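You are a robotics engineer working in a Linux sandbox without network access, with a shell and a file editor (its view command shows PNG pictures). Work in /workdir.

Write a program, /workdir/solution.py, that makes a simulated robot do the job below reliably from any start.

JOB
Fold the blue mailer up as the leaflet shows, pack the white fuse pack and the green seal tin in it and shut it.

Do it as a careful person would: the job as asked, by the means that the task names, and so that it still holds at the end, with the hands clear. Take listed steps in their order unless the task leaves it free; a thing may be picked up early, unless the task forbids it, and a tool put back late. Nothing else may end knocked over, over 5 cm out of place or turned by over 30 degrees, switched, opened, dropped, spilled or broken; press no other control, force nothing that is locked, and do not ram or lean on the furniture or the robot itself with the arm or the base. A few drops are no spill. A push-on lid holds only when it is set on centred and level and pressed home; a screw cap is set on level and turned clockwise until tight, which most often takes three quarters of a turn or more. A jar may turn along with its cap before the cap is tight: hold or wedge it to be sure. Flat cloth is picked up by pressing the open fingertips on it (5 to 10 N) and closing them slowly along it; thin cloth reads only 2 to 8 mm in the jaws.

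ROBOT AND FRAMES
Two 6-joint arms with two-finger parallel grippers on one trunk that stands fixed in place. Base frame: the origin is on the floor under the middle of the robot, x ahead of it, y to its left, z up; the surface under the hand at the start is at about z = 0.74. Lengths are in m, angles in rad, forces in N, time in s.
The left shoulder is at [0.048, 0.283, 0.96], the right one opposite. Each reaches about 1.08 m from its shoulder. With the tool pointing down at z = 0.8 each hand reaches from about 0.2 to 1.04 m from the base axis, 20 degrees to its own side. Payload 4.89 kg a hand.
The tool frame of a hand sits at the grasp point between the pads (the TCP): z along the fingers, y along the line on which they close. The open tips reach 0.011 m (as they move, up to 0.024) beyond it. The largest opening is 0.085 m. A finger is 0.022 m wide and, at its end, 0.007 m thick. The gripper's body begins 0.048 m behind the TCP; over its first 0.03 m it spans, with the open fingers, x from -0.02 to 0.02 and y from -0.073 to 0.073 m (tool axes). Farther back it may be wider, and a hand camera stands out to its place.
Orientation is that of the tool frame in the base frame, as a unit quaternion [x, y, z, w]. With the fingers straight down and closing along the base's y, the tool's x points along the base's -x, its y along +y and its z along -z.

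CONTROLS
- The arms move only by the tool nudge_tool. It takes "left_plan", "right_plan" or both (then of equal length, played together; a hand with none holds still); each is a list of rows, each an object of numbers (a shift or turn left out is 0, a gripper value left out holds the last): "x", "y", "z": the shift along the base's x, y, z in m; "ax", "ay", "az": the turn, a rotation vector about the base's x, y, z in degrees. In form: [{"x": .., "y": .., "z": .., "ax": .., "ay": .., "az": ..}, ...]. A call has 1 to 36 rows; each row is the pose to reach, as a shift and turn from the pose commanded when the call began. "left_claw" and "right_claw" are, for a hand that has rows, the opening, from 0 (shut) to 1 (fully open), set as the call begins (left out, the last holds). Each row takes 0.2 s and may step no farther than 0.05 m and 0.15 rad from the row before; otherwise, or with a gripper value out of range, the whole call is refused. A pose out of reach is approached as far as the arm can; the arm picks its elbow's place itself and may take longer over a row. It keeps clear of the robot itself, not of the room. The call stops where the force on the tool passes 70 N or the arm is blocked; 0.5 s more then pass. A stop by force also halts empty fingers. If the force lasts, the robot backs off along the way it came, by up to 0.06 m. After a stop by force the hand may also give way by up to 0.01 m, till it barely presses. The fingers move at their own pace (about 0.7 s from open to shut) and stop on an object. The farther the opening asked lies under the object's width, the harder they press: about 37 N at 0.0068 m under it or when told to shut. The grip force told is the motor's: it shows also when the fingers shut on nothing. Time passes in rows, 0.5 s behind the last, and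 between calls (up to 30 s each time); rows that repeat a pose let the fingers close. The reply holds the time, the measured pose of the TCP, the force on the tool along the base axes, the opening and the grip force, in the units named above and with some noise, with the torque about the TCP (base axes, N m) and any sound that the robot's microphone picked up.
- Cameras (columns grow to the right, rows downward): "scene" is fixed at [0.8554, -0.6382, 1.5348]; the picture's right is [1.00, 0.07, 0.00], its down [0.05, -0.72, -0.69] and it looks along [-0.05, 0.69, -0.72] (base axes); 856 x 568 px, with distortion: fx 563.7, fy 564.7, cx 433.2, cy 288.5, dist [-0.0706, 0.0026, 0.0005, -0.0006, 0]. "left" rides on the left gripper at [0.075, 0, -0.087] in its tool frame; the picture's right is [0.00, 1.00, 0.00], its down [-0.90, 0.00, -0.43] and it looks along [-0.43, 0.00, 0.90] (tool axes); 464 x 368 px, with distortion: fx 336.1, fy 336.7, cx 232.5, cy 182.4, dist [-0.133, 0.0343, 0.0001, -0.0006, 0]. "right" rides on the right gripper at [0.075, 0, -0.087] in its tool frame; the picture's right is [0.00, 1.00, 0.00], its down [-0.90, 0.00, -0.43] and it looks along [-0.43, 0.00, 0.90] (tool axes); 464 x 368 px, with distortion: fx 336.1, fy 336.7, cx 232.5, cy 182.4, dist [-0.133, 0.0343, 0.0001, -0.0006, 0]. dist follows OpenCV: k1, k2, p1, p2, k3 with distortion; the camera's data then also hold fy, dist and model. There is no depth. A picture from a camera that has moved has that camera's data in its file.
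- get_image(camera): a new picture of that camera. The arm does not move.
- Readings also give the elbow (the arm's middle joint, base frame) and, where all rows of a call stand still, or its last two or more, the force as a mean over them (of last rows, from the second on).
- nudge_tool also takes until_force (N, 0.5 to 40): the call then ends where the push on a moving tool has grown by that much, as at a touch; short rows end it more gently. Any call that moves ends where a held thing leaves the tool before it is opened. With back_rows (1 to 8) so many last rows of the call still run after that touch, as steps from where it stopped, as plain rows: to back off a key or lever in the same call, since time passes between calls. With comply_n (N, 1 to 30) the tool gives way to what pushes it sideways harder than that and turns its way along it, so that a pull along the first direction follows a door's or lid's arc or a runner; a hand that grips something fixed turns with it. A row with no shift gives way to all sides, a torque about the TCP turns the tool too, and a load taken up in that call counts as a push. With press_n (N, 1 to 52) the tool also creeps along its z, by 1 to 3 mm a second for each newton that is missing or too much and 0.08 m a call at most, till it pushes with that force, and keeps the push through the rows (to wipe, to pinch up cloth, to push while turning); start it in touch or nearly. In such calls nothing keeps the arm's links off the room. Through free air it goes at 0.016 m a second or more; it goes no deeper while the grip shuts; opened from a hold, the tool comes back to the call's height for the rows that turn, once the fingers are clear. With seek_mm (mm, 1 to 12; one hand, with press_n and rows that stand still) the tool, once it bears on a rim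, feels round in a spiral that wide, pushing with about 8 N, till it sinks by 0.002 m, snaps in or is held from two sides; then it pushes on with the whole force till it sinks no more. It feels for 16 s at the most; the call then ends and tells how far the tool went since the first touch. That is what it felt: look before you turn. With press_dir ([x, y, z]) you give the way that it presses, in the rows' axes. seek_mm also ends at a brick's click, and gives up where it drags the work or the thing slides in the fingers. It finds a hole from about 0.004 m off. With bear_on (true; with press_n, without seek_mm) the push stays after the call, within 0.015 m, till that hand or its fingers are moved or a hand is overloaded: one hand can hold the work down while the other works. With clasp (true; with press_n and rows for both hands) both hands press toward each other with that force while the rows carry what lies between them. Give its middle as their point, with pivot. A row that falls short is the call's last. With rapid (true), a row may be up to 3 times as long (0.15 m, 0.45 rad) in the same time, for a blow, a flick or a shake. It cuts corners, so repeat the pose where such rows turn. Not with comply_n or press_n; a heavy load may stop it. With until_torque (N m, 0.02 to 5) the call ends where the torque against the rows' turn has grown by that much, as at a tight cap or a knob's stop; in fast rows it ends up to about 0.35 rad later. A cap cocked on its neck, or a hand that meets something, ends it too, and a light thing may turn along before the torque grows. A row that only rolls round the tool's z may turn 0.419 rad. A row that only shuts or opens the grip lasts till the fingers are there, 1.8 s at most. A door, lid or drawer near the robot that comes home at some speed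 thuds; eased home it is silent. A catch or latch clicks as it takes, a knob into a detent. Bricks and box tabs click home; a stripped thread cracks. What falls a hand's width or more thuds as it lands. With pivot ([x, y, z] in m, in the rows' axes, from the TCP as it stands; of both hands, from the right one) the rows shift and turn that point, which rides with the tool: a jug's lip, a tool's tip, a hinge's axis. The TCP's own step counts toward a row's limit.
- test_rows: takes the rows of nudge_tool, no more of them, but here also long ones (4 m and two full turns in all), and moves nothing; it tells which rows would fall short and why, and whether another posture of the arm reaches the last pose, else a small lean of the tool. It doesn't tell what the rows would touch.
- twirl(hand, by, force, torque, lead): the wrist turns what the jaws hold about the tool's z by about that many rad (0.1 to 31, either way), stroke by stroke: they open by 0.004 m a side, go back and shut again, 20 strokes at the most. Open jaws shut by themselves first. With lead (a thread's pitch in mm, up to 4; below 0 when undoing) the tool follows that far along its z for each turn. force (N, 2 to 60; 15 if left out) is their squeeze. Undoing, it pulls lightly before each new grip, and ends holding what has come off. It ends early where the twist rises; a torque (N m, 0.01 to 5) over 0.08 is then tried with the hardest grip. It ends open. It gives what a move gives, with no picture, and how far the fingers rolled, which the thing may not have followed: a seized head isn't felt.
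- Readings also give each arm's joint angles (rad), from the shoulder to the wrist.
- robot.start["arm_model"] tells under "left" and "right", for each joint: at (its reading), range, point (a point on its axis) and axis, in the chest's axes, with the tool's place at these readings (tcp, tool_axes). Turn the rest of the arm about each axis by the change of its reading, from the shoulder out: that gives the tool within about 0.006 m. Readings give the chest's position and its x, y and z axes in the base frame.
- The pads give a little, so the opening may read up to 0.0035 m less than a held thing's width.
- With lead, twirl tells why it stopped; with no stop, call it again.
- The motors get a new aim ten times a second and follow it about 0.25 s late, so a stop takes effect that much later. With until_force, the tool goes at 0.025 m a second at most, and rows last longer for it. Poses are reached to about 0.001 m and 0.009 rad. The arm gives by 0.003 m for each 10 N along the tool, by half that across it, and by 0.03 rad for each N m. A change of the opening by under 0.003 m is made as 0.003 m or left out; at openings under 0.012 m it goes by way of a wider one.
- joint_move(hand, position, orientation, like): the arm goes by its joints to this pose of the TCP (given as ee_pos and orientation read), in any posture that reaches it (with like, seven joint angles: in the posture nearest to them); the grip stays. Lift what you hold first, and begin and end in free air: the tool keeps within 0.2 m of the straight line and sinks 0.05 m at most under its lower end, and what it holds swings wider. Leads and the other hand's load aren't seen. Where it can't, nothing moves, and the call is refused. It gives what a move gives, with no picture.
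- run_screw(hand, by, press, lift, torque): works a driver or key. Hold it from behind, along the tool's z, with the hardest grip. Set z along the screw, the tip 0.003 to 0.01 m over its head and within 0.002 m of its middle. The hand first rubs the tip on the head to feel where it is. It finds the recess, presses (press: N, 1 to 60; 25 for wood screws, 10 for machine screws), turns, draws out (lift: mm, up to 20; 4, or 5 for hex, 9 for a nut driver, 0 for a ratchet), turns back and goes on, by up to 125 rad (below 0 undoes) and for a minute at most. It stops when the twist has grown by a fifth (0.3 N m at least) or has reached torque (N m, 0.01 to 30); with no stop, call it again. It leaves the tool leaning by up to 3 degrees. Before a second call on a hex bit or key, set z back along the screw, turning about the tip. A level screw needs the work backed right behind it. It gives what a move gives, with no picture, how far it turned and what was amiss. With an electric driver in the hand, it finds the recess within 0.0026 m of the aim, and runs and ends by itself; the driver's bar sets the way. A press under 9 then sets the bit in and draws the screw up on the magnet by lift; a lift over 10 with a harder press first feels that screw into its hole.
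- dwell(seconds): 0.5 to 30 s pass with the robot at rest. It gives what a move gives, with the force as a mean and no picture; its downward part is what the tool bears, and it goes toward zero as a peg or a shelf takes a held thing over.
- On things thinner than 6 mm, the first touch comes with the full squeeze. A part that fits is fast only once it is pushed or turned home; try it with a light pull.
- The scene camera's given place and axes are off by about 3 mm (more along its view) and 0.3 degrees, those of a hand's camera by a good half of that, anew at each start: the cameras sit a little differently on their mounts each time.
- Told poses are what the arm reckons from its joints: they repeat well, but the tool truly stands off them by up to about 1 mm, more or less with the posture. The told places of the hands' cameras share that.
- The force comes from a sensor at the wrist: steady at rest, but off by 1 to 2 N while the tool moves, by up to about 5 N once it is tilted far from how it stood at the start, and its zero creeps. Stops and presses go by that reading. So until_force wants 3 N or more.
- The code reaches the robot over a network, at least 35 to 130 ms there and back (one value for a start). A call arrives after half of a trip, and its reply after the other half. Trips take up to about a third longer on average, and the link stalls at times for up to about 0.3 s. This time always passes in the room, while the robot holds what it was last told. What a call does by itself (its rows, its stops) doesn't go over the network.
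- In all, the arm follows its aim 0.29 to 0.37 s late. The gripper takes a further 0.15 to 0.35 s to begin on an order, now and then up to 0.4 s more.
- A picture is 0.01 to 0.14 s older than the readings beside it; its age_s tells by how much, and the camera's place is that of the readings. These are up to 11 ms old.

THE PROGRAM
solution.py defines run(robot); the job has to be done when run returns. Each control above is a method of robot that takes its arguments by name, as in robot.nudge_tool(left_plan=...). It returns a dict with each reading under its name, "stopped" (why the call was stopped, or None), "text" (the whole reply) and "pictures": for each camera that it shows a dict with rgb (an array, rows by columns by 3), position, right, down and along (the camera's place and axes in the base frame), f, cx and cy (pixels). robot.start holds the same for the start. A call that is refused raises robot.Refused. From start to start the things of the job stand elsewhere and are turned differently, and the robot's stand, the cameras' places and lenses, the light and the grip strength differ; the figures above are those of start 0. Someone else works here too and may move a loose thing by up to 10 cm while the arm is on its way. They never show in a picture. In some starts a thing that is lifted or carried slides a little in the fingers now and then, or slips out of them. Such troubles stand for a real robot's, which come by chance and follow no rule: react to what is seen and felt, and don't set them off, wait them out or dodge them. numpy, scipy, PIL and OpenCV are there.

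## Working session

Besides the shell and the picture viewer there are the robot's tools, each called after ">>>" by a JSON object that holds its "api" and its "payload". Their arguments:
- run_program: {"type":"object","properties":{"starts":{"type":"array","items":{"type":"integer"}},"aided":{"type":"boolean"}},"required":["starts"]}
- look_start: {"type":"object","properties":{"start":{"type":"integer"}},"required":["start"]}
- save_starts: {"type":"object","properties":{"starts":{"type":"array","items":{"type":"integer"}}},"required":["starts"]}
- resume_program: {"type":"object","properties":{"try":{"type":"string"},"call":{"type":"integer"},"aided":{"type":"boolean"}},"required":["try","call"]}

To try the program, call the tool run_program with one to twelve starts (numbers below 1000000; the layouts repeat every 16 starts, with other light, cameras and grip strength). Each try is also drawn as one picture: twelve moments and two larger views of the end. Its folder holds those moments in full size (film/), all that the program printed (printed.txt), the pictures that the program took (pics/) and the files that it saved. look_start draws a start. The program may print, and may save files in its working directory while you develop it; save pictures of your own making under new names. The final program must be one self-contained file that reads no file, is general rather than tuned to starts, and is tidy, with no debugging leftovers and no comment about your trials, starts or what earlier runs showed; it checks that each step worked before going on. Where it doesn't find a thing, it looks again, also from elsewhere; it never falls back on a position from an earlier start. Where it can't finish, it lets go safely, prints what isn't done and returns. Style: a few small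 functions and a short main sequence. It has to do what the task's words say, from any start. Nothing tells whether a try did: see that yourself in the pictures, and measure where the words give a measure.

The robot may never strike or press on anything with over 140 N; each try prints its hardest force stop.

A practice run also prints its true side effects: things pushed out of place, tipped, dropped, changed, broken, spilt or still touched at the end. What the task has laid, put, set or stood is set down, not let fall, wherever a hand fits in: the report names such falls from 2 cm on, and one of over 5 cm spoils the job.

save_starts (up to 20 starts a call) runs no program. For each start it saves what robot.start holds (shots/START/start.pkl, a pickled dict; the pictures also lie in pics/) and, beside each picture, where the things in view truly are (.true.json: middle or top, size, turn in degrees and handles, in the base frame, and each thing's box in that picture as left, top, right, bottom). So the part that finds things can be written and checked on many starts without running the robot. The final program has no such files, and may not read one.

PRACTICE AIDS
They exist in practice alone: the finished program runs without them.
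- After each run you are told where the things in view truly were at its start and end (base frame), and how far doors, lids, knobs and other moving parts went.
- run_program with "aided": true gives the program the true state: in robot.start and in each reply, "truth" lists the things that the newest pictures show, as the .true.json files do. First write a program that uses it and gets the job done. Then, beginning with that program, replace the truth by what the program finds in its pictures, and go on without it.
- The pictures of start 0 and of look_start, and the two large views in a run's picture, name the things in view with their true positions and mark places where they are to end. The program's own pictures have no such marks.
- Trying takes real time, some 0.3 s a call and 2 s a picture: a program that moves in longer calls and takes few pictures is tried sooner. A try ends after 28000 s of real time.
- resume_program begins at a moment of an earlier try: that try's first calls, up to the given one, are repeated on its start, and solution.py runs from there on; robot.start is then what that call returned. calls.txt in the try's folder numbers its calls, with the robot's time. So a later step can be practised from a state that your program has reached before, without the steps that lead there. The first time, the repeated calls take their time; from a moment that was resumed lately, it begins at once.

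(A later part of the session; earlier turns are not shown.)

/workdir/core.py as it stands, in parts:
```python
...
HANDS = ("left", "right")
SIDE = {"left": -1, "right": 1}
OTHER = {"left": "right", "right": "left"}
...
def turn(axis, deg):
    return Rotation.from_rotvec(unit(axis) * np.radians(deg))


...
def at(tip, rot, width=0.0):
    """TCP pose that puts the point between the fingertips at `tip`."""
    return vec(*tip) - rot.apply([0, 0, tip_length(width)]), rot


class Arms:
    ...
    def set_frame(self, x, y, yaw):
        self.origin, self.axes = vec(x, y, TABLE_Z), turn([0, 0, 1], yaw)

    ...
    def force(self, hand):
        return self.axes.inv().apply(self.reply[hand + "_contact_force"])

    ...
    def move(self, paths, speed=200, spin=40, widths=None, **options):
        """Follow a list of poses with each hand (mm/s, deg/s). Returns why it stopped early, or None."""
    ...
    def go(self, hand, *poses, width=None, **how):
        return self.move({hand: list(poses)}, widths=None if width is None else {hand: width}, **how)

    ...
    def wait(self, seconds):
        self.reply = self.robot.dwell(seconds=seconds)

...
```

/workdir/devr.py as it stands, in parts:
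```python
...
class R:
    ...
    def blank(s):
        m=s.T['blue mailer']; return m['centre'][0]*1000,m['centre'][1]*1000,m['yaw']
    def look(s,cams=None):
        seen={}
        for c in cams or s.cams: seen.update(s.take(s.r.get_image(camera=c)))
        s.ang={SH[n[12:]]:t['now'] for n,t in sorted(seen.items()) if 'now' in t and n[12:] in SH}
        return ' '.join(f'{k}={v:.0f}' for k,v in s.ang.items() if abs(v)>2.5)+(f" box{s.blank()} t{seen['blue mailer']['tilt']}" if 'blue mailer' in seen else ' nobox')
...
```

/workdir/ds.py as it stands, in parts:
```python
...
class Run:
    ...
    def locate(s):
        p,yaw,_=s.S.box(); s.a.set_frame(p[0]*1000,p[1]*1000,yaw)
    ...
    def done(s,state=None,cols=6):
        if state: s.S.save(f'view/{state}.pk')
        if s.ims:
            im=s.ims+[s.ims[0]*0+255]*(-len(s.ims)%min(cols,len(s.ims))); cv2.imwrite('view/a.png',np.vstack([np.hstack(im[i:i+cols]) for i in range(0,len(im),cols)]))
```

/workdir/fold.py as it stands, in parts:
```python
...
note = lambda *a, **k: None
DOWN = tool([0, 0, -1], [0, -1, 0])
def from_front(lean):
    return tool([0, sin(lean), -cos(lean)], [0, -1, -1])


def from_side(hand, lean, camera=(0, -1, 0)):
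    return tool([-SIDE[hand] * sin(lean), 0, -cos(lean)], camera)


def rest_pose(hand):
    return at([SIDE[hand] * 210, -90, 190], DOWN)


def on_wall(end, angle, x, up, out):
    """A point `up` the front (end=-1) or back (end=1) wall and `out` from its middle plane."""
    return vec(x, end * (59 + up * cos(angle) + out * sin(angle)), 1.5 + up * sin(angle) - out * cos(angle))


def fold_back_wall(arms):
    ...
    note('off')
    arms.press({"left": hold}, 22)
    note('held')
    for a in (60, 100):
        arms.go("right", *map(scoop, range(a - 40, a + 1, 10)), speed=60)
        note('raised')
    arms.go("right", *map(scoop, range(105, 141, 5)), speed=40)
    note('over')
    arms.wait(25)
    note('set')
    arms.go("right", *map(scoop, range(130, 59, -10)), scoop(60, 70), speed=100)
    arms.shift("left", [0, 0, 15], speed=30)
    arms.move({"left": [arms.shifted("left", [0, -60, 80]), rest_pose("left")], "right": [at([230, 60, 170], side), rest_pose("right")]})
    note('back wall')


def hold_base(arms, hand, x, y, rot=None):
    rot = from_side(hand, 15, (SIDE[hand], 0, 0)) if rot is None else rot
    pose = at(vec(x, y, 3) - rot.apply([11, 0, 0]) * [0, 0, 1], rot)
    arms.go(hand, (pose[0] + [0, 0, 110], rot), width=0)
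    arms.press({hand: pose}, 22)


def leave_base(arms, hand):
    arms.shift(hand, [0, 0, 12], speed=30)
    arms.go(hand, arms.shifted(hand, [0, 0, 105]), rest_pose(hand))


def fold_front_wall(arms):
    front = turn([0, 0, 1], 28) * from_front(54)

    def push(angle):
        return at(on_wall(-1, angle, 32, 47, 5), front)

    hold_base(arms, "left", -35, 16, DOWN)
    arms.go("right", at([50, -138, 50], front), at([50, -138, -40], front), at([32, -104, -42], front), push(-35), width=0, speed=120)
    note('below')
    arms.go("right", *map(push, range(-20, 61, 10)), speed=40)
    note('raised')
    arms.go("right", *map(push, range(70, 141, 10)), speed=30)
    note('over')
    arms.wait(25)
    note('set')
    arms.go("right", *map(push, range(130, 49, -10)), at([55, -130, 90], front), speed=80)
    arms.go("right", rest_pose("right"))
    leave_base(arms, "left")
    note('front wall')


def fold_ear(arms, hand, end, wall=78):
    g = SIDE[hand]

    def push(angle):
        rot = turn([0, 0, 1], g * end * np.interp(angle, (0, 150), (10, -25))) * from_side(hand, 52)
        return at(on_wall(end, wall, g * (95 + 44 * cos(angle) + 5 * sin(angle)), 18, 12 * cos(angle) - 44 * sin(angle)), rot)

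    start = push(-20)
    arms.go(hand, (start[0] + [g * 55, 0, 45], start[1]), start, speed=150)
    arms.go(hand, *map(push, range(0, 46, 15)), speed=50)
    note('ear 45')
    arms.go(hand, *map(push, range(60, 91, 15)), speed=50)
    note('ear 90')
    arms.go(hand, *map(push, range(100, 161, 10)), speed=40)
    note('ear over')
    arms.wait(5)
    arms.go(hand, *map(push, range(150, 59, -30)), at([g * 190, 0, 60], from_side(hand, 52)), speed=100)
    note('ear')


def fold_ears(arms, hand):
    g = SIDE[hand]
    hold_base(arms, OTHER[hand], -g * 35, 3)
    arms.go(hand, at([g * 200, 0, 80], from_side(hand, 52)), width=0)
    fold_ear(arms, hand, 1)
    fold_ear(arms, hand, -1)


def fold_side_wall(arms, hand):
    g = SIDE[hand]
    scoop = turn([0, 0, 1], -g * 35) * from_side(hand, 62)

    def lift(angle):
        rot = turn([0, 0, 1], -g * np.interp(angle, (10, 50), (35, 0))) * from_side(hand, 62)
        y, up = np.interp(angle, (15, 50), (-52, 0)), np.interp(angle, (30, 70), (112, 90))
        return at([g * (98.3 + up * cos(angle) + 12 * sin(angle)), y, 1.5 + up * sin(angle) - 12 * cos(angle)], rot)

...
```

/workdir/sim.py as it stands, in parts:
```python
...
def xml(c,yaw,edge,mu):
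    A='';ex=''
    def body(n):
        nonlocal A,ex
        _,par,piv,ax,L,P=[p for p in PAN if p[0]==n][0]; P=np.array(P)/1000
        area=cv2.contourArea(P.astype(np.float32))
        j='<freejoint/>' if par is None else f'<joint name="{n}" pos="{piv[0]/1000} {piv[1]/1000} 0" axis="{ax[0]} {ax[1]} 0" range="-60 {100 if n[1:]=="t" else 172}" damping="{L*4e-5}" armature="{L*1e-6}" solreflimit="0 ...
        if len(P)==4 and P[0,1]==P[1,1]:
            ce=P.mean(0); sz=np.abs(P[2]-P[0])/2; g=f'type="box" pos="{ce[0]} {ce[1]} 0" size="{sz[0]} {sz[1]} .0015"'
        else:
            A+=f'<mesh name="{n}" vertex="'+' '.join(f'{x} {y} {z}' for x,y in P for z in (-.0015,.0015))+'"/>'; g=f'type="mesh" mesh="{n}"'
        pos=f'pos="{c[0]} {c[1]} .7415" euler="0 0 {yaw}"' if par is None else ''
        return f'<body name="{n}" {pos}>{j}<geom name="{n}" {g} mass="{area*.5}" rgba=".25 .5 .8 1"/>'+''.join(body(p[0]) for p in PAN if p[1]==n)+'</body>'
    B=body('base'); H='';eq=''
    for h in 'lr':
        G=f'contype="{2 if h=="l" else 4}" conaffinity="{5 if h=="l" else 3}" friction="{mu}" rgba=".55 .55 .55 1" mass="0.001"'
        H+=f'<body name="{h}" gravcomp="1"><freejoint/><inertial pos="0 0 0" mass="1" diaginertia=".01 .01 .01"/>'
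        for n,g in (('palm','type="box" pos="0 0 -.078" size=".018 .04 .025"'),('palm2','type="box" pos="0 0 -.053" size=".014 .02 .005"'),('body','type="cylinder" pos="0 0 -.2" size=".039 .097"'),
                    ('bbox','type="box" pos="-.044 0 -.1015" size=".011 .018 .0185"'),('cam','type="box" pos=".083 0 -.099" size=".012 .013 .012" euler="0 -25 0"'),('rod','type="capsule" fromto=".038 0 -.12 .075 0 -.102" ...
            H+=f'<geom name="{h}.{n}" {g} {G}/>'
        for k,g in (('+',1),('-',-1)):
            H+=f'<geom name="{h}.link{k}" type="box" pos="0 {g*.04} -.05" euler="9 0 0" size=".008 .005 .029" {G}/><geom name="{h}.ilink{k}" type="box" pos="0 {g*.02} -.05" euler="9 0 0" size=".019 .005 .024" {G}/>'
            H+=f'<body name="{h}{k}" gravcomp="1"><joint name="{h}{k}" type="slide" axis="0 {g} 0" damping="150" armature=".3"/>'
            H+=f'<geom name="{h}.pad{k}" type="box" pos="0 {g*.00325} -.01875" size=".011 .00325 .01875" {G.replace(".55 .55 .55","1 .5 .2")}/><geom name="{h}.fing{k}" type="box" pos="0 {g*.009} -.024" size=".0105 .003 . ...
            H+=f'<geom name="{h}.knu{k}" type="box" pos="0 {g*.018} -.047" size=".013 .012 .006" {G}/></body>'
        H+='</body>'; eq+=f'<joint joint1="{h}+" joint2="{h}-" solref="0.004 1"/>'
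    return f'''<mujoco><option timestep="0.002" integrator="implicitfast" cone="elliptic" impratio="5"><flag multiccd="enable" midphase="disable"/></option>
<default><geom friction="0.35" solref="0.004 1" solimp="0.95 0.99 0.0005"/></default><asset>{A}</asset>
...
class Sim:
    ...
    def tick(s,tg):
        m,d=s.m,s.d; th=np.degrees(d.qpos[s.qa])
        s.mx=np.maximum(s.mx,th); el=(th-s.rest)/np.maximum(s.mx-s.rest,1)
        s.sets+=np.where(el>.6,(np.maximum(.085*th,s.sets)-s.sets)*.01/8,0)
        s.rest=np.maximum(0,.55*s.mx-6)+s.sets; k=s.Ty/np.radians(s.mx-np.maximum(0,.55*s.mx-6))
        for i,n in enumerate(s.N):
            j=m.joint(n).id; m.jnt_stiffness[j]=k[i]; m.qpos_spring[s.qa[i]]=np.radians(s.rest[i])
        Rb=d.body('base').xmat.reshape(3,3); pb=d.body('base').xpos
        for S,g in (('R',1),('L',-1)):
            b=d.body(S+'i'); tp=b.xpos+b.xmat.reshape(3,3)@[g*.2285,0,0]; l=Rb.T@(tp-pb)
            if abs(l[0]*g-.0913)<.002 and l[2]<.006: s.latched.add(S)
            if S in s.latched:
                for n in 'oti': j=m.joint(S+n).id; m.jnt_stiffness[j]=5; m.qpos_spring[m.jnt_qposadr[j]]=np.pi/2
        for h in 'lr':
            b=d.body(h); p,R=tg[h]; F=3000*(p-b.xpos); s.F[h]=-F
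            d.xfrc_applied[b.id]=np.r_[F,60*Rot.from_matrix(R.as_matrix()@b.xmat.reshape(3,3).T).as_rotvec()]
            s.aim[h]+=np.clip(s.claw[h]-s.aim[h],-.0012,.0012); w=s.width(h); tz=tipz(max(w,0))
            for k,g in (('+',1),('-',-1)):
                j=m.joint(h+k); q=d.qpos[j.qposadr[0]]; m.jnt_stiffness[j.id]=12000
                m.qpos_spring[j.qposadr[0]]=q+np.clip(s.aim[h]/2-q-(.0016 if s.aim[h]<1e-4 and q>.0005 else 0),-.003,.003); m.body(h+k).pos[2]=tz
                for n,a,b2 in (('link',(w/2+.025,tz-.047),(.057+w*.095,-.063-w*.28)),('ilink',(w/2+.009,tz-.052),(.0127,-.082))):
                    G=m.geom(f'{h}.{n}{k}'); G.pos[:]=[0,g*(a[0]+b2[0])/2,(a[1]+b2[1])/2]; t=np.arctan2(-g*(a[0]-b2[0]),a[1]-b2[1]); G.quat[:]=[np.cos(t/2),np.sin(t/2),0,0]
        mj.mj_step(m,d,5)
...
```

View /workdir/view/a.png

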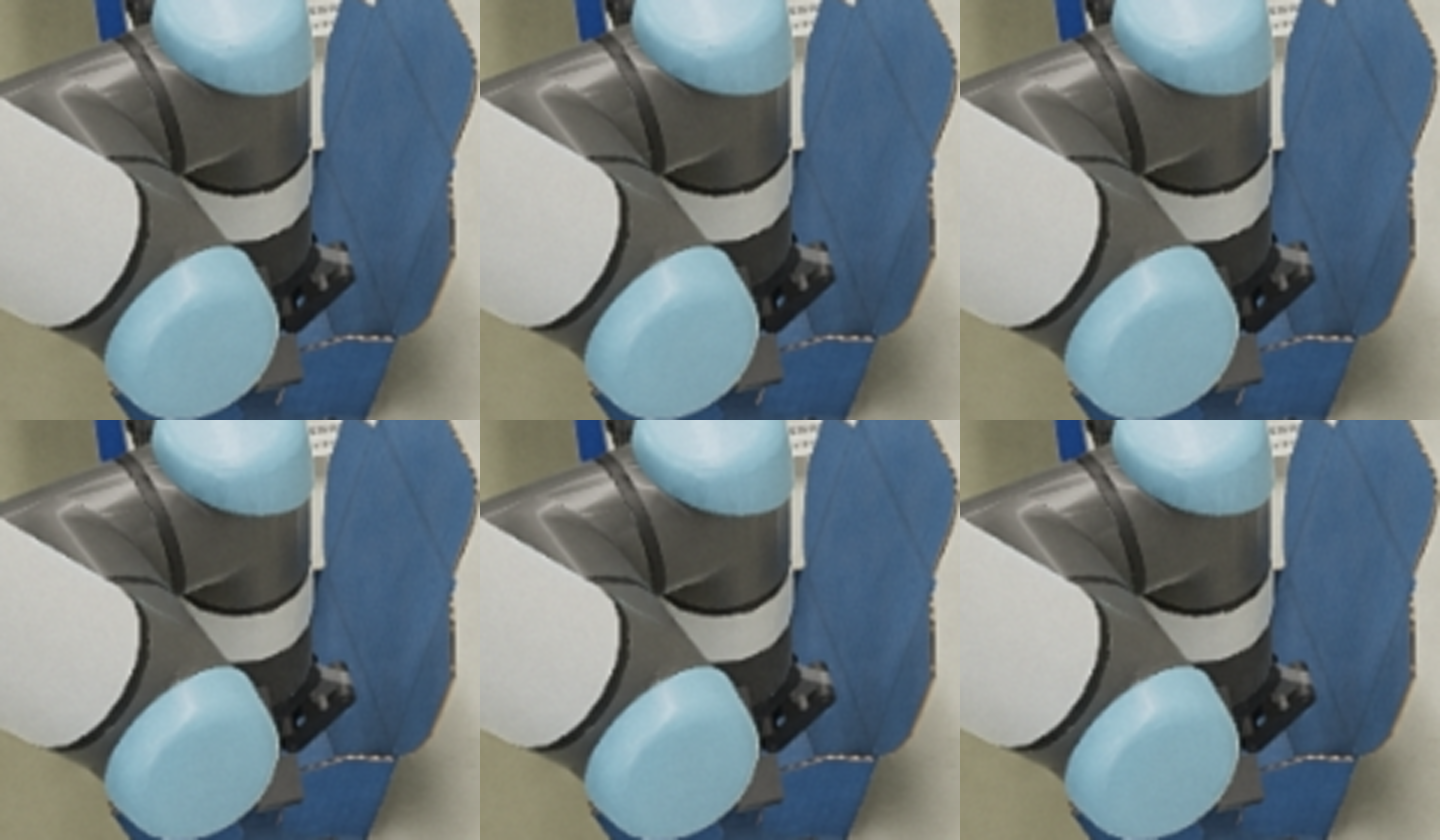

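```bash
cd /workdir
python3 - <<'E'
f=open('/workdir/fold.py').read()
i=f.index('def fold_front_wall'); j=f.index('def fold_ear(')
f=f[:i]+'''def fold_front_wall(arms, holds=(25,)):
    front = from_front(55)

    def push(angle):
        return at(on_wall(-1, angle, 38, 48, 3.5), front)

    hold_base(arms, "left", -28, 16, DOWN)
    arms.go("right", at([38, -137, 50], from_front(40)), at([38, -137, -24], from_front(40)), at([38, -108, -26], front), width=0, speed=100)
    note('below')
    arms.go("right", *map(push, range(0, 61, 10)), speed=40)
    note('raised')
    for t in holds:
        arms.go("right", *map(push, range(70, 141, 10)), speed=30)
        note('over')
        while t > 0:
            arms.wait(min(t, 30))
            t -= 30
            print('   ', arms.force('right'))
        note('set')
        arms.go("right", *map(push, range(130, 49, -10)), speed=80)
        note('let')
    arms.go("right", at([38, -120, 90], from_front(40)), rest_pose("right"))
    leave_base(arms, "left")
    note('front wall')


'''+f[j:]
open('/workdir/fold.py','w').write(f)
E
cat > solution.py <<'E'
import sys; sys.path.insert(0,'/workdir')
from devr import *
from drag import *
from fold import *
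def run(robot):
    r=R(robot,looks=('over','let','front wall'),cams=('left',)); a=r.a
    r.look(('scene',)); a.set_frame(*r.blank())
    fold_front_wall(a,holds=(1,10,30,60,120))
E
```

```text
(no output)
```

>>> {"api": "resume_program", "payload": {"try": "runs/021_start13", "call": 38, "aided": true}}

```text
start 13: the program ran to its end; ended at 366 s after 40 calls; force stops 0; side effects: none; picture: runs/022_start13/film.png
truly, at the start (base frame, m): blue mailer middle [0.75, -0.007, 0.741], turned -93.0 degrees; white fuse pack middle [0.749, 0.314, 0.749], turned 180.0 degrees; blue mailer inside top [0.754, -0.007, 0.743], turned -93.0 degrees; green seal tin middle [0.734, -0.315, 0.749], turned -176.0 degrees; blue mailer left inner wall middle [0.761, 0.192, 0.741], turned to 0.0 degrees (shut 90.0, open 0.0); blue mailer left wall top middle [0.759, 0.158, 0.741], turned to 0.0 degrees (shut 90.0, open 0.0); blue mailer left front ear middle [0.668, 0.119, 0.741], turned to -0.0 degrees (shut 90.0, open 0.0); blue mailer left outer wall middle [0.758, 0.123, 0.741], turned to -0.0 degrees (shut 90.0, open 0.0); blue mailer right front ear middle [0.655, -0.123, 0.741], turned to -0.0 degrees (shut 90.0, open 0.0); blue mailer right inner wall middle [0.74, -0.206, 0.741], turned to 0.0 degrees (shut 90.0, open 0.0); blue mailer left back ear middle [0.846, 0.109, 0.741], turned to 0.0 degrees (shut 90.0, open 0.0); blue mailer right wall top middle [0.741, -0.171, 0.741], turned to 0.0 degrees (shut 90.0, open 0.0); blue mailer right outer wall middle [0.743, -0.137, 0.741], turned to -0.0 degrees (shut 90.0, open 0.0); blue mailer front wall middle [0.66, -0.002, 0.741], turned to 0.0 degrees (shut 90.0, open 0.0); blue mailer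 left lid wing middle [0.936, 0.094, 0.741], turned to 0.0 degrees (shut 90.0, open 0.0); blue mailer right back ear middle [0.833, -0.133, 0.741], turned to 0.0 degrees (shut 90.0, open 0.0)
truly, at the end (base frame, m): blue mailer middle [0.604, -0.001, 0.741], turned -89.0 degrees; white fuse pack middle [0.749, 0.314, 0.749], turned 180.0 degrees; blue mailer inside top [0.608, 0.0, 0.743], turned -89.0 degrees; green seal tin middle [0.734, -0.315, 0.749], turned -176.0 degrees; blue mailer right front ear middle [0.542, -0.123, 0.771], turned to -0.6 degrees (shut 90.0, open 0.0); blue mailer left front ear middle [0.536, 0.119, 0.771], turned to -0.6 degrees (shut 90.0, open 0.0); blue mailer left lid wing middle [0.687, 0.112, 0.86], turned to 0.0 degrees (shut 90.0, open 0.0); blue mailer right lid wing middle [0.689, -0.109, 0.86], turned to 7.9 degrees (shut 90.0, open 0.0); blue mailer left inner wall middle [0.599, 0.199, 0.742], turned to 0.0 degrees (shut 90.0, open 0.0); blue mailer right inner wall middle [0.608, -0.2, 0.742], turned to -0.0 degrees (shut 90.0, open 0.0); blue mailer left wall top middle [0.6, 0.164, 0.742], turned to 0.1 degrees (shut 90.0, open 0.0); blue mailer right wall top middle [0.607, -0.165, 0.742], turned to 0.1 degrees (shut 90.0, open 0.0); blue mailer left outer wall middle [0.6, 0.129, 0.742], turned to 0.0 degrees (shut 90.0, open 0.0); blue mailer right outer wall middle [0.607, -0.131, 0.742], turned to 0.0 degrees (shut 90.0, open 0.0); blue mailer left back ear middle [0.667, 0.122, 0.771], turned to -1.0 degrees (shut 90.0, open 0.0); blue mailer right back ear middle [0.673, -0.12, 0.771], turned to -1.0 degrees (shut 90.0, open 0.0)
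truly, parts that move: blue mailer left inner wall turns from 90 (shut) to 0 (open) degrees: 0 at the start, 0 to 0.1 on the way, 0 at the end; blue mailer left wall top turns from 90 (shut) to 0 (open) degrees: 0 at the start, 0 to 0.2 on the way, 0.1 at the end; blue mailer left front ear turns from 90 (shut) to 0 (open) degrees: -0 at the start, -0.6 to -0 on the way, -0.6 at the end; blue mailer left outer wall turns from 90 (shut) to 0 (open) degrees: -0 at the start, -0 to 0.1 on the way, 0 at the end; blue mailer right front ear turns from 90 (shut) to 0 (open) degrees: -0 at the start, -0.6 to -0 on the way, -0.6 at the end; blue mailer right inner wall turns from 90 (shut) to 0 (open) degrees: 0 at the start, 0 to 0 on the way, -0 at the end; blue mailer left back ear turns from 90 (shut) to 0 (open) degrees: 0 at the start, -2.1 to 0.1 on the way, -1 at the end; blue mailer right wall top turns from 90 (shut) to 0 (open) degrees: 0 at the start, 0 to 0.2 on the way, 0.1 at the end
6 below l[-2 -4 18] r[0 0 0] 
7 raised l[ 0 -1 17] r[ 1 -2 -4] 
8 over l[ 0  0 17] r[ 1 -3  4] B=77 F=133 box(604.0, -1.0, -89.0) t0
    [ 0.6 -3.1  3.6]
10 set l[ 1  0 17] r[ 1 -3  4] 
11 let l[ 0  0 17] r[0 1 0] B=77 F=72 box(604.0, -1.0, -89.0) t0
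13 over l[ 0  0 16] r[ 1 -4  5] B=77 F=134 box(604.0, -1.0, -89.0) t0
    [ 1.3 -2.9  4.4]
15 set l[ 0  1 17] r[ 1 -3  4] 
16 let l[ 0  0 17] r[0 0 0] B=77 F=80 box(604.0, -1.0, -89.0) t0
18 over l[ 0  1 17] r[ 1 -3  4] B=77 F=134 box(604.0, -1.0, -89.0) t0
    [ 0.7 -2.5  3.1]
20 set l[ 0  1 17] r[ 1 -2  3] 
21 let l[ 0  1 17] r[1 0 0] B=77 F=80 box(604.0, -1.0, -89.0) t0
23 over l[ 0  1 17] r[ 1 -3  4] B=77 F=134 box(604.0, -1.0, -89.0) t0
    [ 0.7 -2.5  4.2]
    [ 0.4 -1.9  3.9]
26 set l[ 0  1 16] r[ 0 -2  4] 
27 let l[ 0  1 16] r[1 1 0] B=77 F=80 box(604.0, -1.0, -89.0) t0
29 over l[ 0  1 16] r[ 0 -3  3] B=77 F=134 box(604.0, -1.0, -89.0) t0
    [ 0.3 -2.9  2.7]
    [ 0.4 -2.5  2.5]
    [ 0.6 -2.2  2.4]
    [ 0.5 -2.3  2.4]
34 set l[ 0  2 17] r[ 0 -2  2] 
35 let l[ 0  2 16] r[0 1 0] B=77 F=80 box(604.0, -1.0, -89.0) t0
39 front wall l[0 0 0] r[0 0 0] Rw=8 box(604.0, -1.0, -89.0) t0
```

```bash
cd /workdir
for r in 011 012 015; do echo == $r; cut -c1-170 runs/${r}_start13/printed.txt | tail -22; done
```

```text
== 011
0 r [  45.3 -124.1  -20.8] F[ 0.2 -0.3  0.2] w0.0
10 r [  45.  -123.2   -5.7] F[ 1.5 -1.8 -3.1] w0.0
# held F=9 | box (array([0., 0., 1.]), 0, 0)
20 r [  45.4 -121.1    4.6] F[ 2.  -2.4 -4.3] w0.0
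# held F=17 | box (array([0.9, 1.1, 1. ]), 1, 0)
30 r [  45.6 -116.8   14. ] F[ 2.4 -3.7 -3. ] w0.0
# held F=26 | box (array([0.9, 2. , 1. ]), 1, 0)
45 r [  45.4 -107.    28. ] F[ 1.9 -3.4 -2.1] w0.0
# held F=42 | box (array([0.9, 2. , 1. ]), 1, 0)
60 r [ 45.1 -96.1  38.8] F[ 0.8 -2.  -4.6] w0.0
# held F=56 | box (array([0.8, 3. , 1. ]), 1, 0)
# free F=27 | box (array([0.8, 3. , 1. ]), 1, 0)
90 r [ 44.8 -70.5  47.3] F[-0.1 -3.8 -2.1] w0.0
# held F=84 | box (array([0.8, 3. , 1. ]), 1, 0)
# free F=42 | box (array([0.8, 3. , 1. ]), 1, 0)
110 r [ 44.4 -52.9  45.7] F[-1.2 -2.8  1.4] w0.0
# held F=104 | box (array([0.8, 3. , 1. ]), 1, 0)
# free F=53 | box (array([0.8, 3. , 1. ]), 1, 0)
130 r [ 44.9 -36.6  37.4] F[-0.4 -2.6  2.9] w0.0
# held F=124 | box (array([0.8, 3. , 1. ]), 1, 0)
# free F=65 | box (array([0.8, 3. , 1. ]), 1, 0)
# 10s F=65 | box (array([0.8, 3. , 1. ]), 1, 0)
== 012
# held F=128 | box (array([0., 0., 1.]), 0, 0)
# free F=76 | box (array([0., 0., 1.]), 0, 0)
130 r [ 45.1 -36.1  37.1] F[ 0.  -1.1  2.7] w0.0
# held F=128 | box (array([0., 0., 1.]), 0, 0)
# free F=76 | box (array([0., 0., 1.]), 0, 0)
130 r [ 45.1 -36.4  36.6] F[-0.7 -1.8  1.3] w0.0
# held F=128 | box (array([0., 0., 1.]), 0, 0)
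# free F=76 | box (array([0., 0., 1.]), 0, 0)
145 r [ 45.  -27.7  28.9] F[-0.2 -5.   5.8] w0.0
# held F=141 Lfe=-12 Rfe=-12 | box (array([0., 0., 1.]), 0, 0)
# free F=80 Lfe=-1 Rfe=-1 | box (array([0., 0., 1.]), 0, 0)
STOP stopped in row 9 (left hand): the force on the tool passed its limit at 70 N (the readings are from after the stop); the commanded pose is now the measured one
160 r [ 44.5 -28.4  29.9] F[ 0.4  0.3 -0.3] w0.0
# held F=138 Lfe=-6 Rfe=-6 | box (array([ 0.6, 10. ,  1. ]), 3, 0)
# free F=138 Lfe=-5 Rfe=-5 | box (array([-1.8, 18.9,  1. ]), 10, 0)
175 r [44.2  0.6 23.7] F[ 0.6 -6.2 19.8] w0.0
# held F=142 Lfe=-14 Rfe=-14 | box (array([-2.9, 22.9,  1. ]), 14, 0)
# free F=139 Lfe=-7 Rfe=-7 | box (array([-2.9, 22.9,  1. ]), 14, 0)
182 r [44.7  0.9 21.8] F[ 4.5 -9.6 30.2] w0.0
# held F=142 Lfe=-15 Rfe=-15 | box (array([-3. , 23.9,  1. ]), 14, 0)
# free F=138 Lfe=-7 Rfe=-7 | box (array([-3. , 23.9,  1. ]), 14, 0)
# 10s F=138 Lfe=-6 Rfe=-6 | box (array([-3. , 23.9,  1. ]), 14, 0)
== 015
# 1  box(750.0, -7.0, -93.0) t0
touch [array([ 0.5, -0.1,  1.8]), array([0.3, 0.1, 1.6])] [array([-0.3, -0.1,  4. ]), array([-0.1, -0.6,  4.7])]
end [array([ 0.2, -0.4,  1.9]), array([-0.1, -0.2, -0.2])] [array([ 2.3, -0.6,  5.7]), array([-0.3,  0.2, -0.2])]
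9 slid l[ 0  0 -1] r[1 0 0]  box(673.0, -2.0, -88.0) t0
12 seesaw l[-5 -4 30] r[1 1 0]  box(673.0, -2.0, -88.0) t0
14 under l[-4 -4 30] r[0 1 0]  box(673.0, -2.0, -88.0) t0
16 off l[-1 -1  1] r[0 2 0]  box(673.0, -2.0, -88.0) t0
20 held l[-2 -2 20] r[1 1 0]  box(673.0, -2.0, -88.0) t0
22 raised l[-3 -1 20] r[1 2 0]  box(673.0, -2.0, -88.0) t0
24 raised l[-2 -1 20] r[1 2 0]  box(673.0, -2.0, -88.0) t0
   STOP None ['right hand out of reach, approached as far as the arm can']
26 over l[-3 -1 20] r[1 1 0]  box(673.0, -2.0, -88.0) t0
28 set l[-2 -1 20] r[1 1 0]  box(673.0, -2.0, -88.0) t0
   STOP None ['right hand out of reach, approached as far as the arm can']
32 back wall l[0 0 0] r[0 1 0]  box(673.0, -2.0, -88.0) t0
38 below l[-2 -4 18] r[ 0 -6  0]  box(673.0, -3.0, -88.0) t0
40 raised l[ 0 -1 17] r[ 0 -2 -4] F=66 box(675.0, -3.0, -87.0) t0
42 over l[ 0  0 17] r[ 0 -3  3] F=134 box(675.0, -3.0, -87.0) t0
44 set l[ 0  0 17] r[ 0 -2  4] F=134 box(675.0, -3.0, -87.0) t0
49 front wall l[1 0 0] r[0 0 0] F=80 box(674.0, -3.0, -87.0) t0
```

```bash
cd /workdir; python3 - <<'E'
f=open('/workdir/fold.py').read()
j=f.index('def fold_side_wall(')
f=f[:j]+'''def right_walls(arms, hand):
    """Folding the ears leaves the front and back walls leaning out: push them upright again."""
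    g, rot = SIDE[hand], from_side(hand, 65)
    for end in (1, -1):
        way = [at([g * 135, end * 40, 45], rot), at([g * 125, end * 96, 36], rot), at([g * 78, end * 92, 32], rot)]
        arms.go(hand, *way, speed=120)
        arms.go(hand, at([g * 78, end * 71, 32], rot), speed=30)
        note('upright')
        arms.go(hand, *way[::-1], speed=100)


'''+f[j:]
open('/workdir/fold.py','w').write(f)
E
cat > solution.py <<'E'
import sys; sys.path.insert(0,'/workdir')
from devr import *
from drag import *
from fold import *
def run(robot):
    r=R(robot,looks=('upright','below','opened','r60','r90','r115','r135','r150','r165','pinch','side wall'),cams=('right',)); a=r.a
    r.look(('scene',)); a.set_frame(*r.blank())
    right_walls(a,'left')
    fold_side_wall(a,'left'); print(r.look(('scene',)))
E
```

```text
(no output)
```

>>> {"api": "resume_program", "payload": {"try": "runs/021_start13", "call": 95, "aided": true}}

```text
start 13: the program ran to its end; ended at 286 s after 38 calls; force stops 0; side effects: none; picture: runs/023_start13/film.png
truly, at the start (base frame, m): blue mailer middle [0.75, -0.007, 0.741], turned -93.0 degrees; white fuse pack middle [0.749, 0.314, 0.749], turned 180.0 degrees; blue mailer inside top [0.754, -0.007, 0.743], turned -93.0 degrees; green seal tin middle [0.734, -0.315, 0.749], turned -176.0 degrees; blue mailer left inner wall middle [0.761, 0.192, 0.741], turned to 0.0 degrees (shut 90.0, open 0.0); blue mailer left wall top middle [0.759, 0.158, 0.741], turned to 0.0 degrees (shut 90.0, open 0.0); blue mailer left front ear middle [0.668, 0.119, 0.741], turned to -0.0 degrees (shut 90.0, open 0.0); blue mailer left outer wall middle [0.758, 0.123, 0.741], turned to -0.0 degrees (shut 90.0, open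 0.0); blue mailer right front ear middle [0.655, -0.123, 0.741], turned to -0.0 degrees (shut 90.0, open 0.0); blue mailer right inner wall middle [0.74, -0.206, 0.741], turned to 0.0 degrees (shut 90.0, open 0.0); blue mailer left back ear middle [0.846, 0.109, 0.741], turned to 0.0 degrees (shut 90.0, open 0.0); blue mailer right wall top middle [0.741, -0.171, 0.741], turned to 0.0 degrees (shut 90.0, open 0.0); blue mailer right outer wall middle [0.743, -0.137, 0.741], turned to -0.0 degrees (shut 90.0, open 0.0); blue mailer front wall middle [0.66, -0.002, 0.741], turned to 0.0 degrees (shut 90.0, open 0.0); blue mailer left lid wing middle [0.936, 0.094, 0.741], turned to 0.0 degrees (shut 90.0, open 0.0); blue mailer right back ear middle [0.833, -0.133, 0.741], turned to 0.0 degrees (shut 90.0, open 0.0)
truly, at the end (base frame, m): blue mailer middle [0.609, -0.004, 0.741], turned -91.0 degrees; white fuse pack middle [0.749, 0.314, 0.749], turned 180.0 degrees; blue mailer inside top [0.613, -0.004, 0.743], turned -91.0 degrees; green seal tin middle [0.734, -0.315, 0.749], turned -176.0 degrees; blue mailer right lid wing middle [0.689, -0.116, 0.86], turned to 8.0 degrees (shut 90.0, open 0.0); blue mailer right front ear middle [0.565, -0.098, 0.777], turned to 89.4 degrees (shut 90.0, open 0.0); blue mailer right inner wall middle [0.604, -0.203, 0.742], turned to -0.0 degrees (shut 90.0, open 0.0); blue mailer left front ear middle [0.57, 0.094, 0.777], turned to 85.7 degrees (shut 90.0, open 0.0); blue mailer right wall top middle [0.605, -0.169, 0.742], turned to 0.2 degrees (shut 90.0, open 0.0); blue mailer right outer wall middle [0.606, -0.134, 0.742], turned to 0.4 degrees (shut 90.0, open 0.0); blue mailer left lid wing middle [0.698, 0.104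, 0.859], turned to -1.2 degrees (shut 90.0, open 0.0); blue mailer right back ear middle [0.646, -0.1, 0.777], turned to 90.7 degrees (shut 90.0, open 0.0); blue mailer left inner wall middle [0.614, 0.195, 0.742], turned to 0.0 degrees (shut 90.0, open 0.0); blue mailer left wall top middle [0.613, 0.161, 0.742], turned to 0.1 degrees (shut 90.0, open 0.0); blue mailer left outer wall middle [0.612, 0.126, 0.742], turned to 0.0 degrees (shut 90.0, open 0.0); blue mailer left back ear middle [0.651, 0.09, 0.777], turned to 88.9 degrees (shut 90.0, open 0.0)
truly, parts that move: blue mailer left inner wall turns from 90 (shut) to 0 (open) degrees: 0 at the start, 0 to 0.1 on the way, 0 at the end; blue mailer left wall top turns from 90 (shut) to 0 (open) degrees: 0 at the start, 0 to 0.2 on the way, 0.1 at the end; blue mailer left front ear turns from 90 (shut) to 0 (open) degrees: -0 at the start, -0 to 157.3 on the way, 85.7 at the end; blue mailer left outer wall turns from 90 (shut) to 0 (open) degrees: -0 at the start, -0 to 0.1 on the way, 0 at the end; blue mailer right front ear turns from 90 (shut) to 0 (open) degrees: -0 at the start, -0 to 154 on the way, 89.4 at the end; blue mailer right inner wall turns from 90 (shut) to 0 (open) degrees: 0 at the start, 0 to 0 on the way, -0 at the end; blue mailer left back ear turns from 90 (shut) to 0 (open) degrees: 0 at the start, -1.3 to 152.9 on the way, 88.9 at the end; blue mailer right wall top turns from 90 (shut) to 0 (open) degrees: 0 at the start, 0 to 0.2 on the way, 0.2 at the end
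3 upright l[-13  11   3] r[ 8 -9 20] B=85 F=70 Lbe=89 Lw=-8 lid=-3 Rbe=91 Rfe=90 Rw=8 box(605.0, -6.0, -88.0) t0
7 upright l[0 2 1] r[ 6  0 17] B=78 F=78 Lbe=89 Rbe=91 Rfe=90 Rw=8 box(610.0, -5.0, -91.0) t0
10 below l[0 1 2] r[ 5  0 17] B=78 F=76 Lbe=89 Rbe=91 Rfe=90 Rw=8 box(610.0, -5.0, -91.0) t0
12 40 l[0 2 1] r[ 5  0 17] 
13 80 l[0 2 1] r[ 5  0 17] 
15 opened l[0 2 1] r[ 5  0 17] B=78 F=76 Lbe=89 Rbe=91 Rfe=90 Rw=8 box(610.0, -5.0, -91.0) t0
17 r30 l[0 2 1] r[ 5  0 17] 
18 r60 l[0 2 1] r[ 4  0 17] B=78 F=76 Lbe=89 Rbe=91 Rfe=90 Rw=8 box(610.0, -5.0, -91.0) t0
20 r90 l[0 1 1] r[ 4  1 16] B=78 F=76 Lbe=89 Rbe=91 Rfe=90 Rw=8 box(610.0, -5.0, -91.0) t0
22 r115 l[-1  2  1] r[ 4  1 17] B=78 F=76 Lbe=89 Rbe=91 Rfe=90 Rw=8 box(610.0, -5.0, -91.0) t0
24 r135 l[0 1 0] r[ 4  1 16] B=78 F=76 Lbe=89 Rbe=91 Rfe=90 Rw=8 box(610.0, -5.0, -91.0) t0
26 r150 l[0 1 0] r[ 4  0 16] B=78 F=76 Lbe=89 Rbe=91 Rfe=89 Rw=8 box(610.0, -5.0, -91.0) t0
28 r165 l[0 0 0] r[ 4  0 17] B=78 F=76 Lbe=89 Rbe=91 Rfe=89 Rw=8 box(610.0, -4.0, -91.0) t0
31 pinch l[1 0 0] r[ 4  1 17] B=78 F=75 Lbe=89 Rbe=91 Rfe=89 Rw=8 box(610.0, -4.0, -91.0) t0
36 side wall l[1 0 0] r[0 0 0] B=78 F=75 Lbe=89 Rbe=91 Rfe=89 Rw=8 box(609.0, -4.0, -91.0) t0
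Lbe=89 Lfe=86 Rbe=91 Rfe=89 Rw=8 box(609.0, -4.0, -91.0) t0
```

```bash
cd /workdir; python3 - <<'E'
s=open('sim.py').read()
s=s.replace('cone="elliptic" impratio="5">','cone="elliptic" impratio="5" noslip_iterations="4">')
s=s.replace('armature="{L*1e-6}"','armature="{L*1e-6}" frictionloss="{L*.04/190}"')
s=s.replace("s.sets+=np.where(el>.6,(np.maximum(.085*th,s.sets)-s.sets)*.01/8,0)","s.sets+=np.where(el>.6,(np.maximum(.075*th,s.sets)-s.sets)*.01/4,0)")
s=s.replace("s.rest=np.maximum(0,.55*s.mx-6)+s.sets; k=s.Ty/np.radians(s.mx-np.maximum(0,.55*s.mx-6))","s.rest=np.maximum(0,.50*s.mx-9)+s.sets; k=s.Ty*.85/np.radians(s.mx-np.maximum(0,.50*s.mx-9))")
open('sim.py','w').write(s)
f=open('/workdir/fold.py').read()
i=f.index('def right_walls'); j=f.index('def fold_side_wall(')
f=f[:i]+'''def right_walls(arms, hand):
    """Folding the ears leaves the front and back walls leaning out: push them upright again."""
    x = SIDE[hand] * 50
    arms.go(hand, at([SIDE[hand] * 200, 0, 200], DOWN), at([x, 20, 270], DOWN), at([x, 180, 270], DOWN), at([x, 180, 205], DOWN))
    arms.go(hand, at([x, 55, 212], DOWN), speed=60)
    note('upright')
    arms.go(hand, at([x, 120, 212], DOWN), at([x, 120, 270], DOWN), at([x, -20, 270], DOWN), at([x, -110, 90], DOWN), at([x, -110, 40], DOWN))
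    arms.go(hand, at([x, -71, 42], DOWN), speed=40)
    note('upright')
    arms.go(hand, at([x, -105, 42], DOWN), at([x, -105, 100], DOWN), at([SIDE[hand] * 230, -95, 100], DOWN))


'''+f[j:]
f=f.replace('holds=(25,)','holds=(12,)').replace('arms.wait(25)','arms.wait(12)')
open('/workdir/fold.py','w').write(f)
E
cat > t.py <<'E'
from ds import *
from fold import *
import sys
r=Run(); a=r.a; r.only=()
a.move({h:[rest_pose(h)] for h in HANDS})
n=fold.note
fold.note=lambda t: n(t) if t in ('back wall','front wall','set','ear') else 0
fold_back_wall(a); r.locate(); fold_front_wall(a); r.locate()
fold_ears(a,'right'); a.go('right',rest_pose('right')); leave_base(a,'left'); fold_ears(a,'left'); r.done('s1')
fold.note=n
right_walls(a,'left'); fold_side_wall(a,'left')
E
time python3 t.py 2>&1 | cut -c1-200
```

```text
set       B=137 Rw=3 | box [-1.1 -1.8] -0.0 t0  
       r.fing-|Rw:5 l.pad+|base:11 l.pad-|base:12 r.knu-|Rw:13 r.pad-|lid:7 l.bbox|lid:4
back wall B=80 Rw=3 | box [-1.2 -1. ] 0.0 t0  
       l.pad+|base:10 l.pad-|base:10 r.fing-|Rw:2 r.knu-|Rw:1
    [ 0.4 -5.6  2.9]
set       F=137 B=77 Rw=3 | box [0.5 0.5] 0.2 t0  
       l.pad+|base:12 l.pad-|base:12 r.pad+|F:4 r.pad-|F:3
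front wall F=85 B=77 Rw=3 | box [ 0.5 -0.2] 0.2 t0  
       l.pad+|base:11 l.pad-|base:11 r.pad+|F:2 r.pad-|F:1
ear       F=85 B=73 Rbe=96 Rw=3 | box [-0.2 -0.3] 0.1 t0  
       l.pad+|base:11 l.pad-|base:11 r.fing+|Rbe:2 r.pad+|Rbe:2
ear       F=76 B=73 Rfe=96 Rbe=96 Rw=3 | box [-0.2 -0.3] 0.2 t0  
       l.pad+|base:11 l.pad-|base:11 r.fing+|Rfe:1 r.pad+|Rfe:2
ear       F=75 B=70 Rfe=96 Rbe=96 Rw=3 Lbe=95 | box [ 0.  -0.6] 0.2 t0  
       l.pad+|base:11 l.pad-|base:11 r.pad+|base:11 r.pad-|base:11 l.fing-|Lbe:2 l.pad-|Lbe:2
ear       F=74 B=70 Rfe=96 Rbe=96 Rw=3 Lfe=96 Lbe=95 | box [ 0.1 -0.5] 0.2 t0  
       r.pad+|base:11 r.pad-|base:11 l.fing-|Lfe:2 l.pad-|Lfe:2
upright   F=74 B=78 lid=21 tuck=5 Rfe=96 Rbe=96 Rw=3 Lfe=96 Lbe=95 | box [-0.  -1.2] 0.3 t0  
       r.pad+|base:16 r.pad-|base:12 l.pad+|tuck:2 l.pad-|tuck:3 r.link-|lid:9
upright   F=91 B=81 lid=5 Rfe=96 Rbe=96 Rw=3 Lfe=96 Lbe=95 | box [ 0.1 -0.7] 0.4 t0  
       r.pad+|base:11 r.pad-|base:11 l.pad+|F:2 l.pad-|F:1
below     F=85 B=81 lid=5 Rfe=96 Rbe=96 Rw=3 Lfe=96 Lbe=95 | box [ 0.1 -0.7] 0.4 t0  
       r.pad+|base:11 r.pad-|base:11
40        F=85 B=81 lid=5 Rfe=96 Rbe=96 Rw=3 Lfe=96 Lbe=95 Lo=36 Lt=6 Li=5 | box [ 0.2 -0.7] 0.4 t0  
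       r.pad+|base:11 r.pad-|base:11 l.fing-|Li:2
80        F=85 B=80 lid=4 Rfe=96 Rbe=96 Rw=3 Lfe=96 Lbe=95 Lo=72 Lt=5 Li=5 | box [ 0.4 -1. ] 0.6 t0  
       r.pad+|base:11 r.pad-|base:11 l.fing-|Li:2 l.pad-|Li:2
opened    F=85 B=78 lid=3 Rfe=96 Rbe=96 Rw=3 Lfe=96 Lbe=95 Lo=86 Lt=5 Li=5 | box [ 0.4 -1.1] 0.7 t0  
       r.pad+|base:11 r.pad-|base:11 l.pad-|Li:1
r30       F=85 B=77 lid=3 Rfe=96 Rbe=96 Rw=3 Lfe=96 Lbe=95 Lo=91 Lt=17 Li=10 | box [ 0.5 -1.3] 0.8 t0  
       r.pad+|base:11 r.pad-|base:11 l.pad-|Li:2 Lo|Lfe:2
r60       F=85 B=76 lid=3 Rfe=96 Rbe=96 Rw=3 Lfe=96 Lbe=95 Lo=91 Lt=46 Li=10 | box [ 0.5 -1.4] 0.9 t0  
       r.pad+|base:11 r.pad-|base:11 Lo|Lfe:2 l.pad-|Li:3
r90       F=85 B=76 Rfe=96 Rbe=96 Rw=3 Lfe=96 Lbe=96 Lo=91 Lt=68 Li=18 | box [ 0.4 -1.4] 0.9 t0  
       r.pad+|base:11 r.pad-|base:11 Lo|Lfe:1 l.pad-|Li:3 Lt|Lbe:7
r115      F=85 B=76 Rfe=96 Rbe=96 Rw=3 Lfe=98 Lbe=98 Lo=91 Lt=73 Li=41 | box [ 0.6 -1.4] 0.9 t0  
       r.pad+|base:11 r.pad-|base:11 Lo|Lfe:4 Lt|Lbe:10 l.pad+|Lo:9 l.pad-|Li:6 Lbe|Li:6
r135      F=84 B=76 lid=3 Rfe=96 Rbe=96 Rw=3 Lfe=95 Lbe=90 Lo=88 Lt=70 Li=65 | box [ 0.7 -1.3] 0.8 t0  
       r.pad+|base:11 r.pad-|base:11 Lo|Lfe:2 Lt|Lbe:14 Lbe|Li:10 l.pad+|Lo:12 l.pad-|Li:4
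r150      F=84 B=76 lid=3 Rfe=96 Rbe=96 Rw=3 Lfe=91 Lbe=89 Lo=88 Lt=69 Li=81 | box [ 0.6 -1.2] 0.8 t0  
       r.pad+|base:11 r.pad-|base:11 Lt|Lbe:23 Lbe|Li:14 l.pad+|Lo:10 l.pad-|Li:4 Lo|Lbe:2
r165      F=84 B=77 lid=3 Rfe=96 Rbe=96 Rw=3 Lfe=90 Lbe=89 Lo=89 Lt=66 Li=99 | box [ 0.7 -1.2] 0.8 t0  
       r.pad+|base:11 r.pad-|base:11 Lt|Lbe:37 Lbe|Li:19 l.pad+|Lo:13 l.pad-|Li:5 Lo|Lbe:2
pinch     F=84 B=78 lid=5 Rfe=96 Rbe=96 Rw=3 Lfe=89 Lbe=89 Lo=89 Lt=89 Li=92 | box [ 0.5 -1. ] 0.3 t0 {'L'} 
       r.pad+|base:11 r.pad-|base:12 Lo|Lfe:2 Lfe|Li:12 Lt|Lbe:106 Lbe|Li:23 l.pad+|Lo:39 l.pad-|Li:42 Lo|Lbe:9
side wall F=84 B=78 lid=4 Rfe=96 Rbe=96 Rw=3 Lfe=89 Lbe=89 Lo=89 Lt=88 Li=90 | box [ 0.2 -0.4] 0.3 t0 {'L'} 
       r.pad+|base:11 r.pad-|base:11 Lfe|Li:1 Lo|Lbe:2 Lt|Lbe:88 Lbe|Li:1
real	0m19.849s
user	0m19.846s
sys	0m0.098s
```

```bash
cd /workdir; python3 - <<'E'
f=open('/workdir/fold.py').read()
f=f.replace("rot = from_side(hand, 15, (SIDE[hand], 0, 0)) if rot is None else rot","rot = turn([0, 0, 1], SIDE[hand] * 45) * from_front(14) if rot is None else rot")
f=f.replace("hold_base(arms, OTHER[hand], -g * 35, 3)","hold_base(arms, OTHER[hand], -g * 35, 5)")
f=f.replace("x = SIDE[hand] * 50","x = SIDE[hand] * 60")
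open('/workdir/fold.py','w').write(f)
E
python3 t.py 2>&1 | cut -c1-200 | sed -n '10,25p;36,50p'
```

```text
ear       F=85 B=73 Rbe=96 Rw=3 | box [-0.2 -0.3] 0.1 t0  
       l.pad+|base:11 l.pad-|base:11 r.fing+|Rbe:2 r.pad+|Rbe:2
ear       F=76 B=73 Rfe=96 Rbe=96 Rw=3 | box [-0.2 -0.4] 0.1 t0  
       l.pad+|base:11 l.pad-|base:11 r.fing+|Rfe:1 r.pad+|Rfe:2
ear       F=76 B=70 Rfe=96 Rbe=96 Rw=3 Lbe=96 | box [ 0.  -0.6] 0.2 t0  
       l.pad+|base:11 l.pad-|base:11 r.pad+|base:11 r.pad-|base:11 l.fing-|Lbe:2 l.pad-|Lbe:2
ear       F=74 B=70 Rfe=96 Rbe=96 Rw=3 Lfe=96 Lbe=96 | box [ 0.1 -0.6] 0.2 t0  
       r.pad+|base:11 r.pad-|base:11 l.fing-|Lfe:2 l.pad-|Lfe:2
upright   F=74 B=93 Rfe=96 Rbe=96 Rw=3 Lfe=96 Lbe=96 | box [ 0.  -0.5] 0.2 t0  
       r.pad+|base:11 r.pad-|base:11
upright   F=90 B=83 Rfe=96 Rbe=96 Rw=3 Lfe=96 Lbe=96 | box [ 0.1 -0.6] 0.2 t0  
       r.pad+|base:11 r.pad-|base:11 l.pad-|F:1 l.pad+|F:1
below     F=85 B=83 Rfe=96 Rbe=96 Rw=3 Lfe=96 Lbe=96 | box [ 0.1 -0.7] 0.2 t0  
       r.pad+|base:11 r.pad-|base:11
40        F=85 B=83 Rfe=96 Rbe=96 Rw=3 Lfe=96 Lbe=96 Lo=36 Lt=5 Li=5 | box [ 0.2 -0.6] 0.2 t0  
       r.pad+|base:11 r.pad-|base:11 l.fing-|Li:2
r115      F=85 B=78 Rfe=96 Rbe=96 Rw=3 Lfe=97 Lbe=96 Lo=91 Lt=76 Li=37 | box [ 0.6 -1.2] 0.6 t0  
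       r.pad+|base:11 r.pad-|base:11 Lo|Lfe:4 Lt|Lbe:14 l.pad+|Lo:9 l.pad-|Li:6
r135      F=84 B=79 Rfe=96 Rbe=96 Rw=3 Lfe=94 Lbe=90 Lo=88 Lt=78 Li=57 | box [ 0.8 -1.1] 0.5 t0  
       r.pad+|base:11 r.pad-|base:11 Lo|Lfe:2 Lt|Lbe:16 l.pad+|Lo:12 l.pad-|Li:4 Lbe|Li:2
r150      F=84 B=79 Rfe=96 Rbe=96 Rw=3 Lfe=91 Lbe=89 Lo=88 Lt=79 Li=71 | box [ 0.7 -1. ] 0.5 t0  
       r.pad+|base:11 r.pad-|base:11 Lt|Lbe:15 Lbe|Li:7 l.pad+|Lo:9 l.pad-|Li:4 Lo|Lbe:2
r165      F=84 B=79 Rfe=96 Rbe=96 Rw=3 Lfe=90 Lbe=89 Lo=89 Lt=78 Li=87 | box [ 0.7 -0.9] 0.5 t0  
       r.pad+|base:11 r.pad-|base:11 Lt|Lbe:25 Lbe|Li:11 l.pad+|Lo:12 l.pad-|Li:4 Lo|Lbe:2
pinch     F=84 B=79 Rfe=96 Rbe=96 Rw=3 Lfe=90 Lbe=90 Lo=89 Lt=89 Li=91 | box [ 0.4 -0.9] 0.3 t0 {'L'} 
       r.pad+|base:11 r.pad-|base:11 Lo|Lfe:2 Lfe|Li:7 Lt|Lbe:68 Lbe|Li:17 l.pad+|Lo:37 l.pad-|Li:39 Lo|Lbe:6
side wall F=84 B=80 Rfe=96 Rbe=96 Rw=3 Lfe=89 Lbe=89 Lo=89 Lt=88 Li=90 | box [ 0.3 -0.5] 0.3 t0 {'L'} 
       r.pad+|base:11 r.pad-|base:11 Lo|Lfe:1 Lfe|Li:1 Lo|Lbe:1 Lt|Lbe:55 Lbe|Li:1
```

```bash
cd /workdir; cat > solution.py <<'E'
import sys; sys.path.insert(0,'/workdir')
from devr import *
from drag import *
from fold import *
def run(robot):
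    r=R(robot,looks=('upright','below','opened','r90','r115','r135','r150','r165','pinch','side wall'),cams=('right',)); a=r.a
    r.look(('scene',)); a.set_frame(*r.blank())
    leave_base(a,'right'); hold_base(a,'right',35,5)
    right_walls(a,'left'); a.set_frame(*r.blank())
    fold_side_wall(a,'left'); print(r.look(('scene',)))
E
```

```text
(no output)
```

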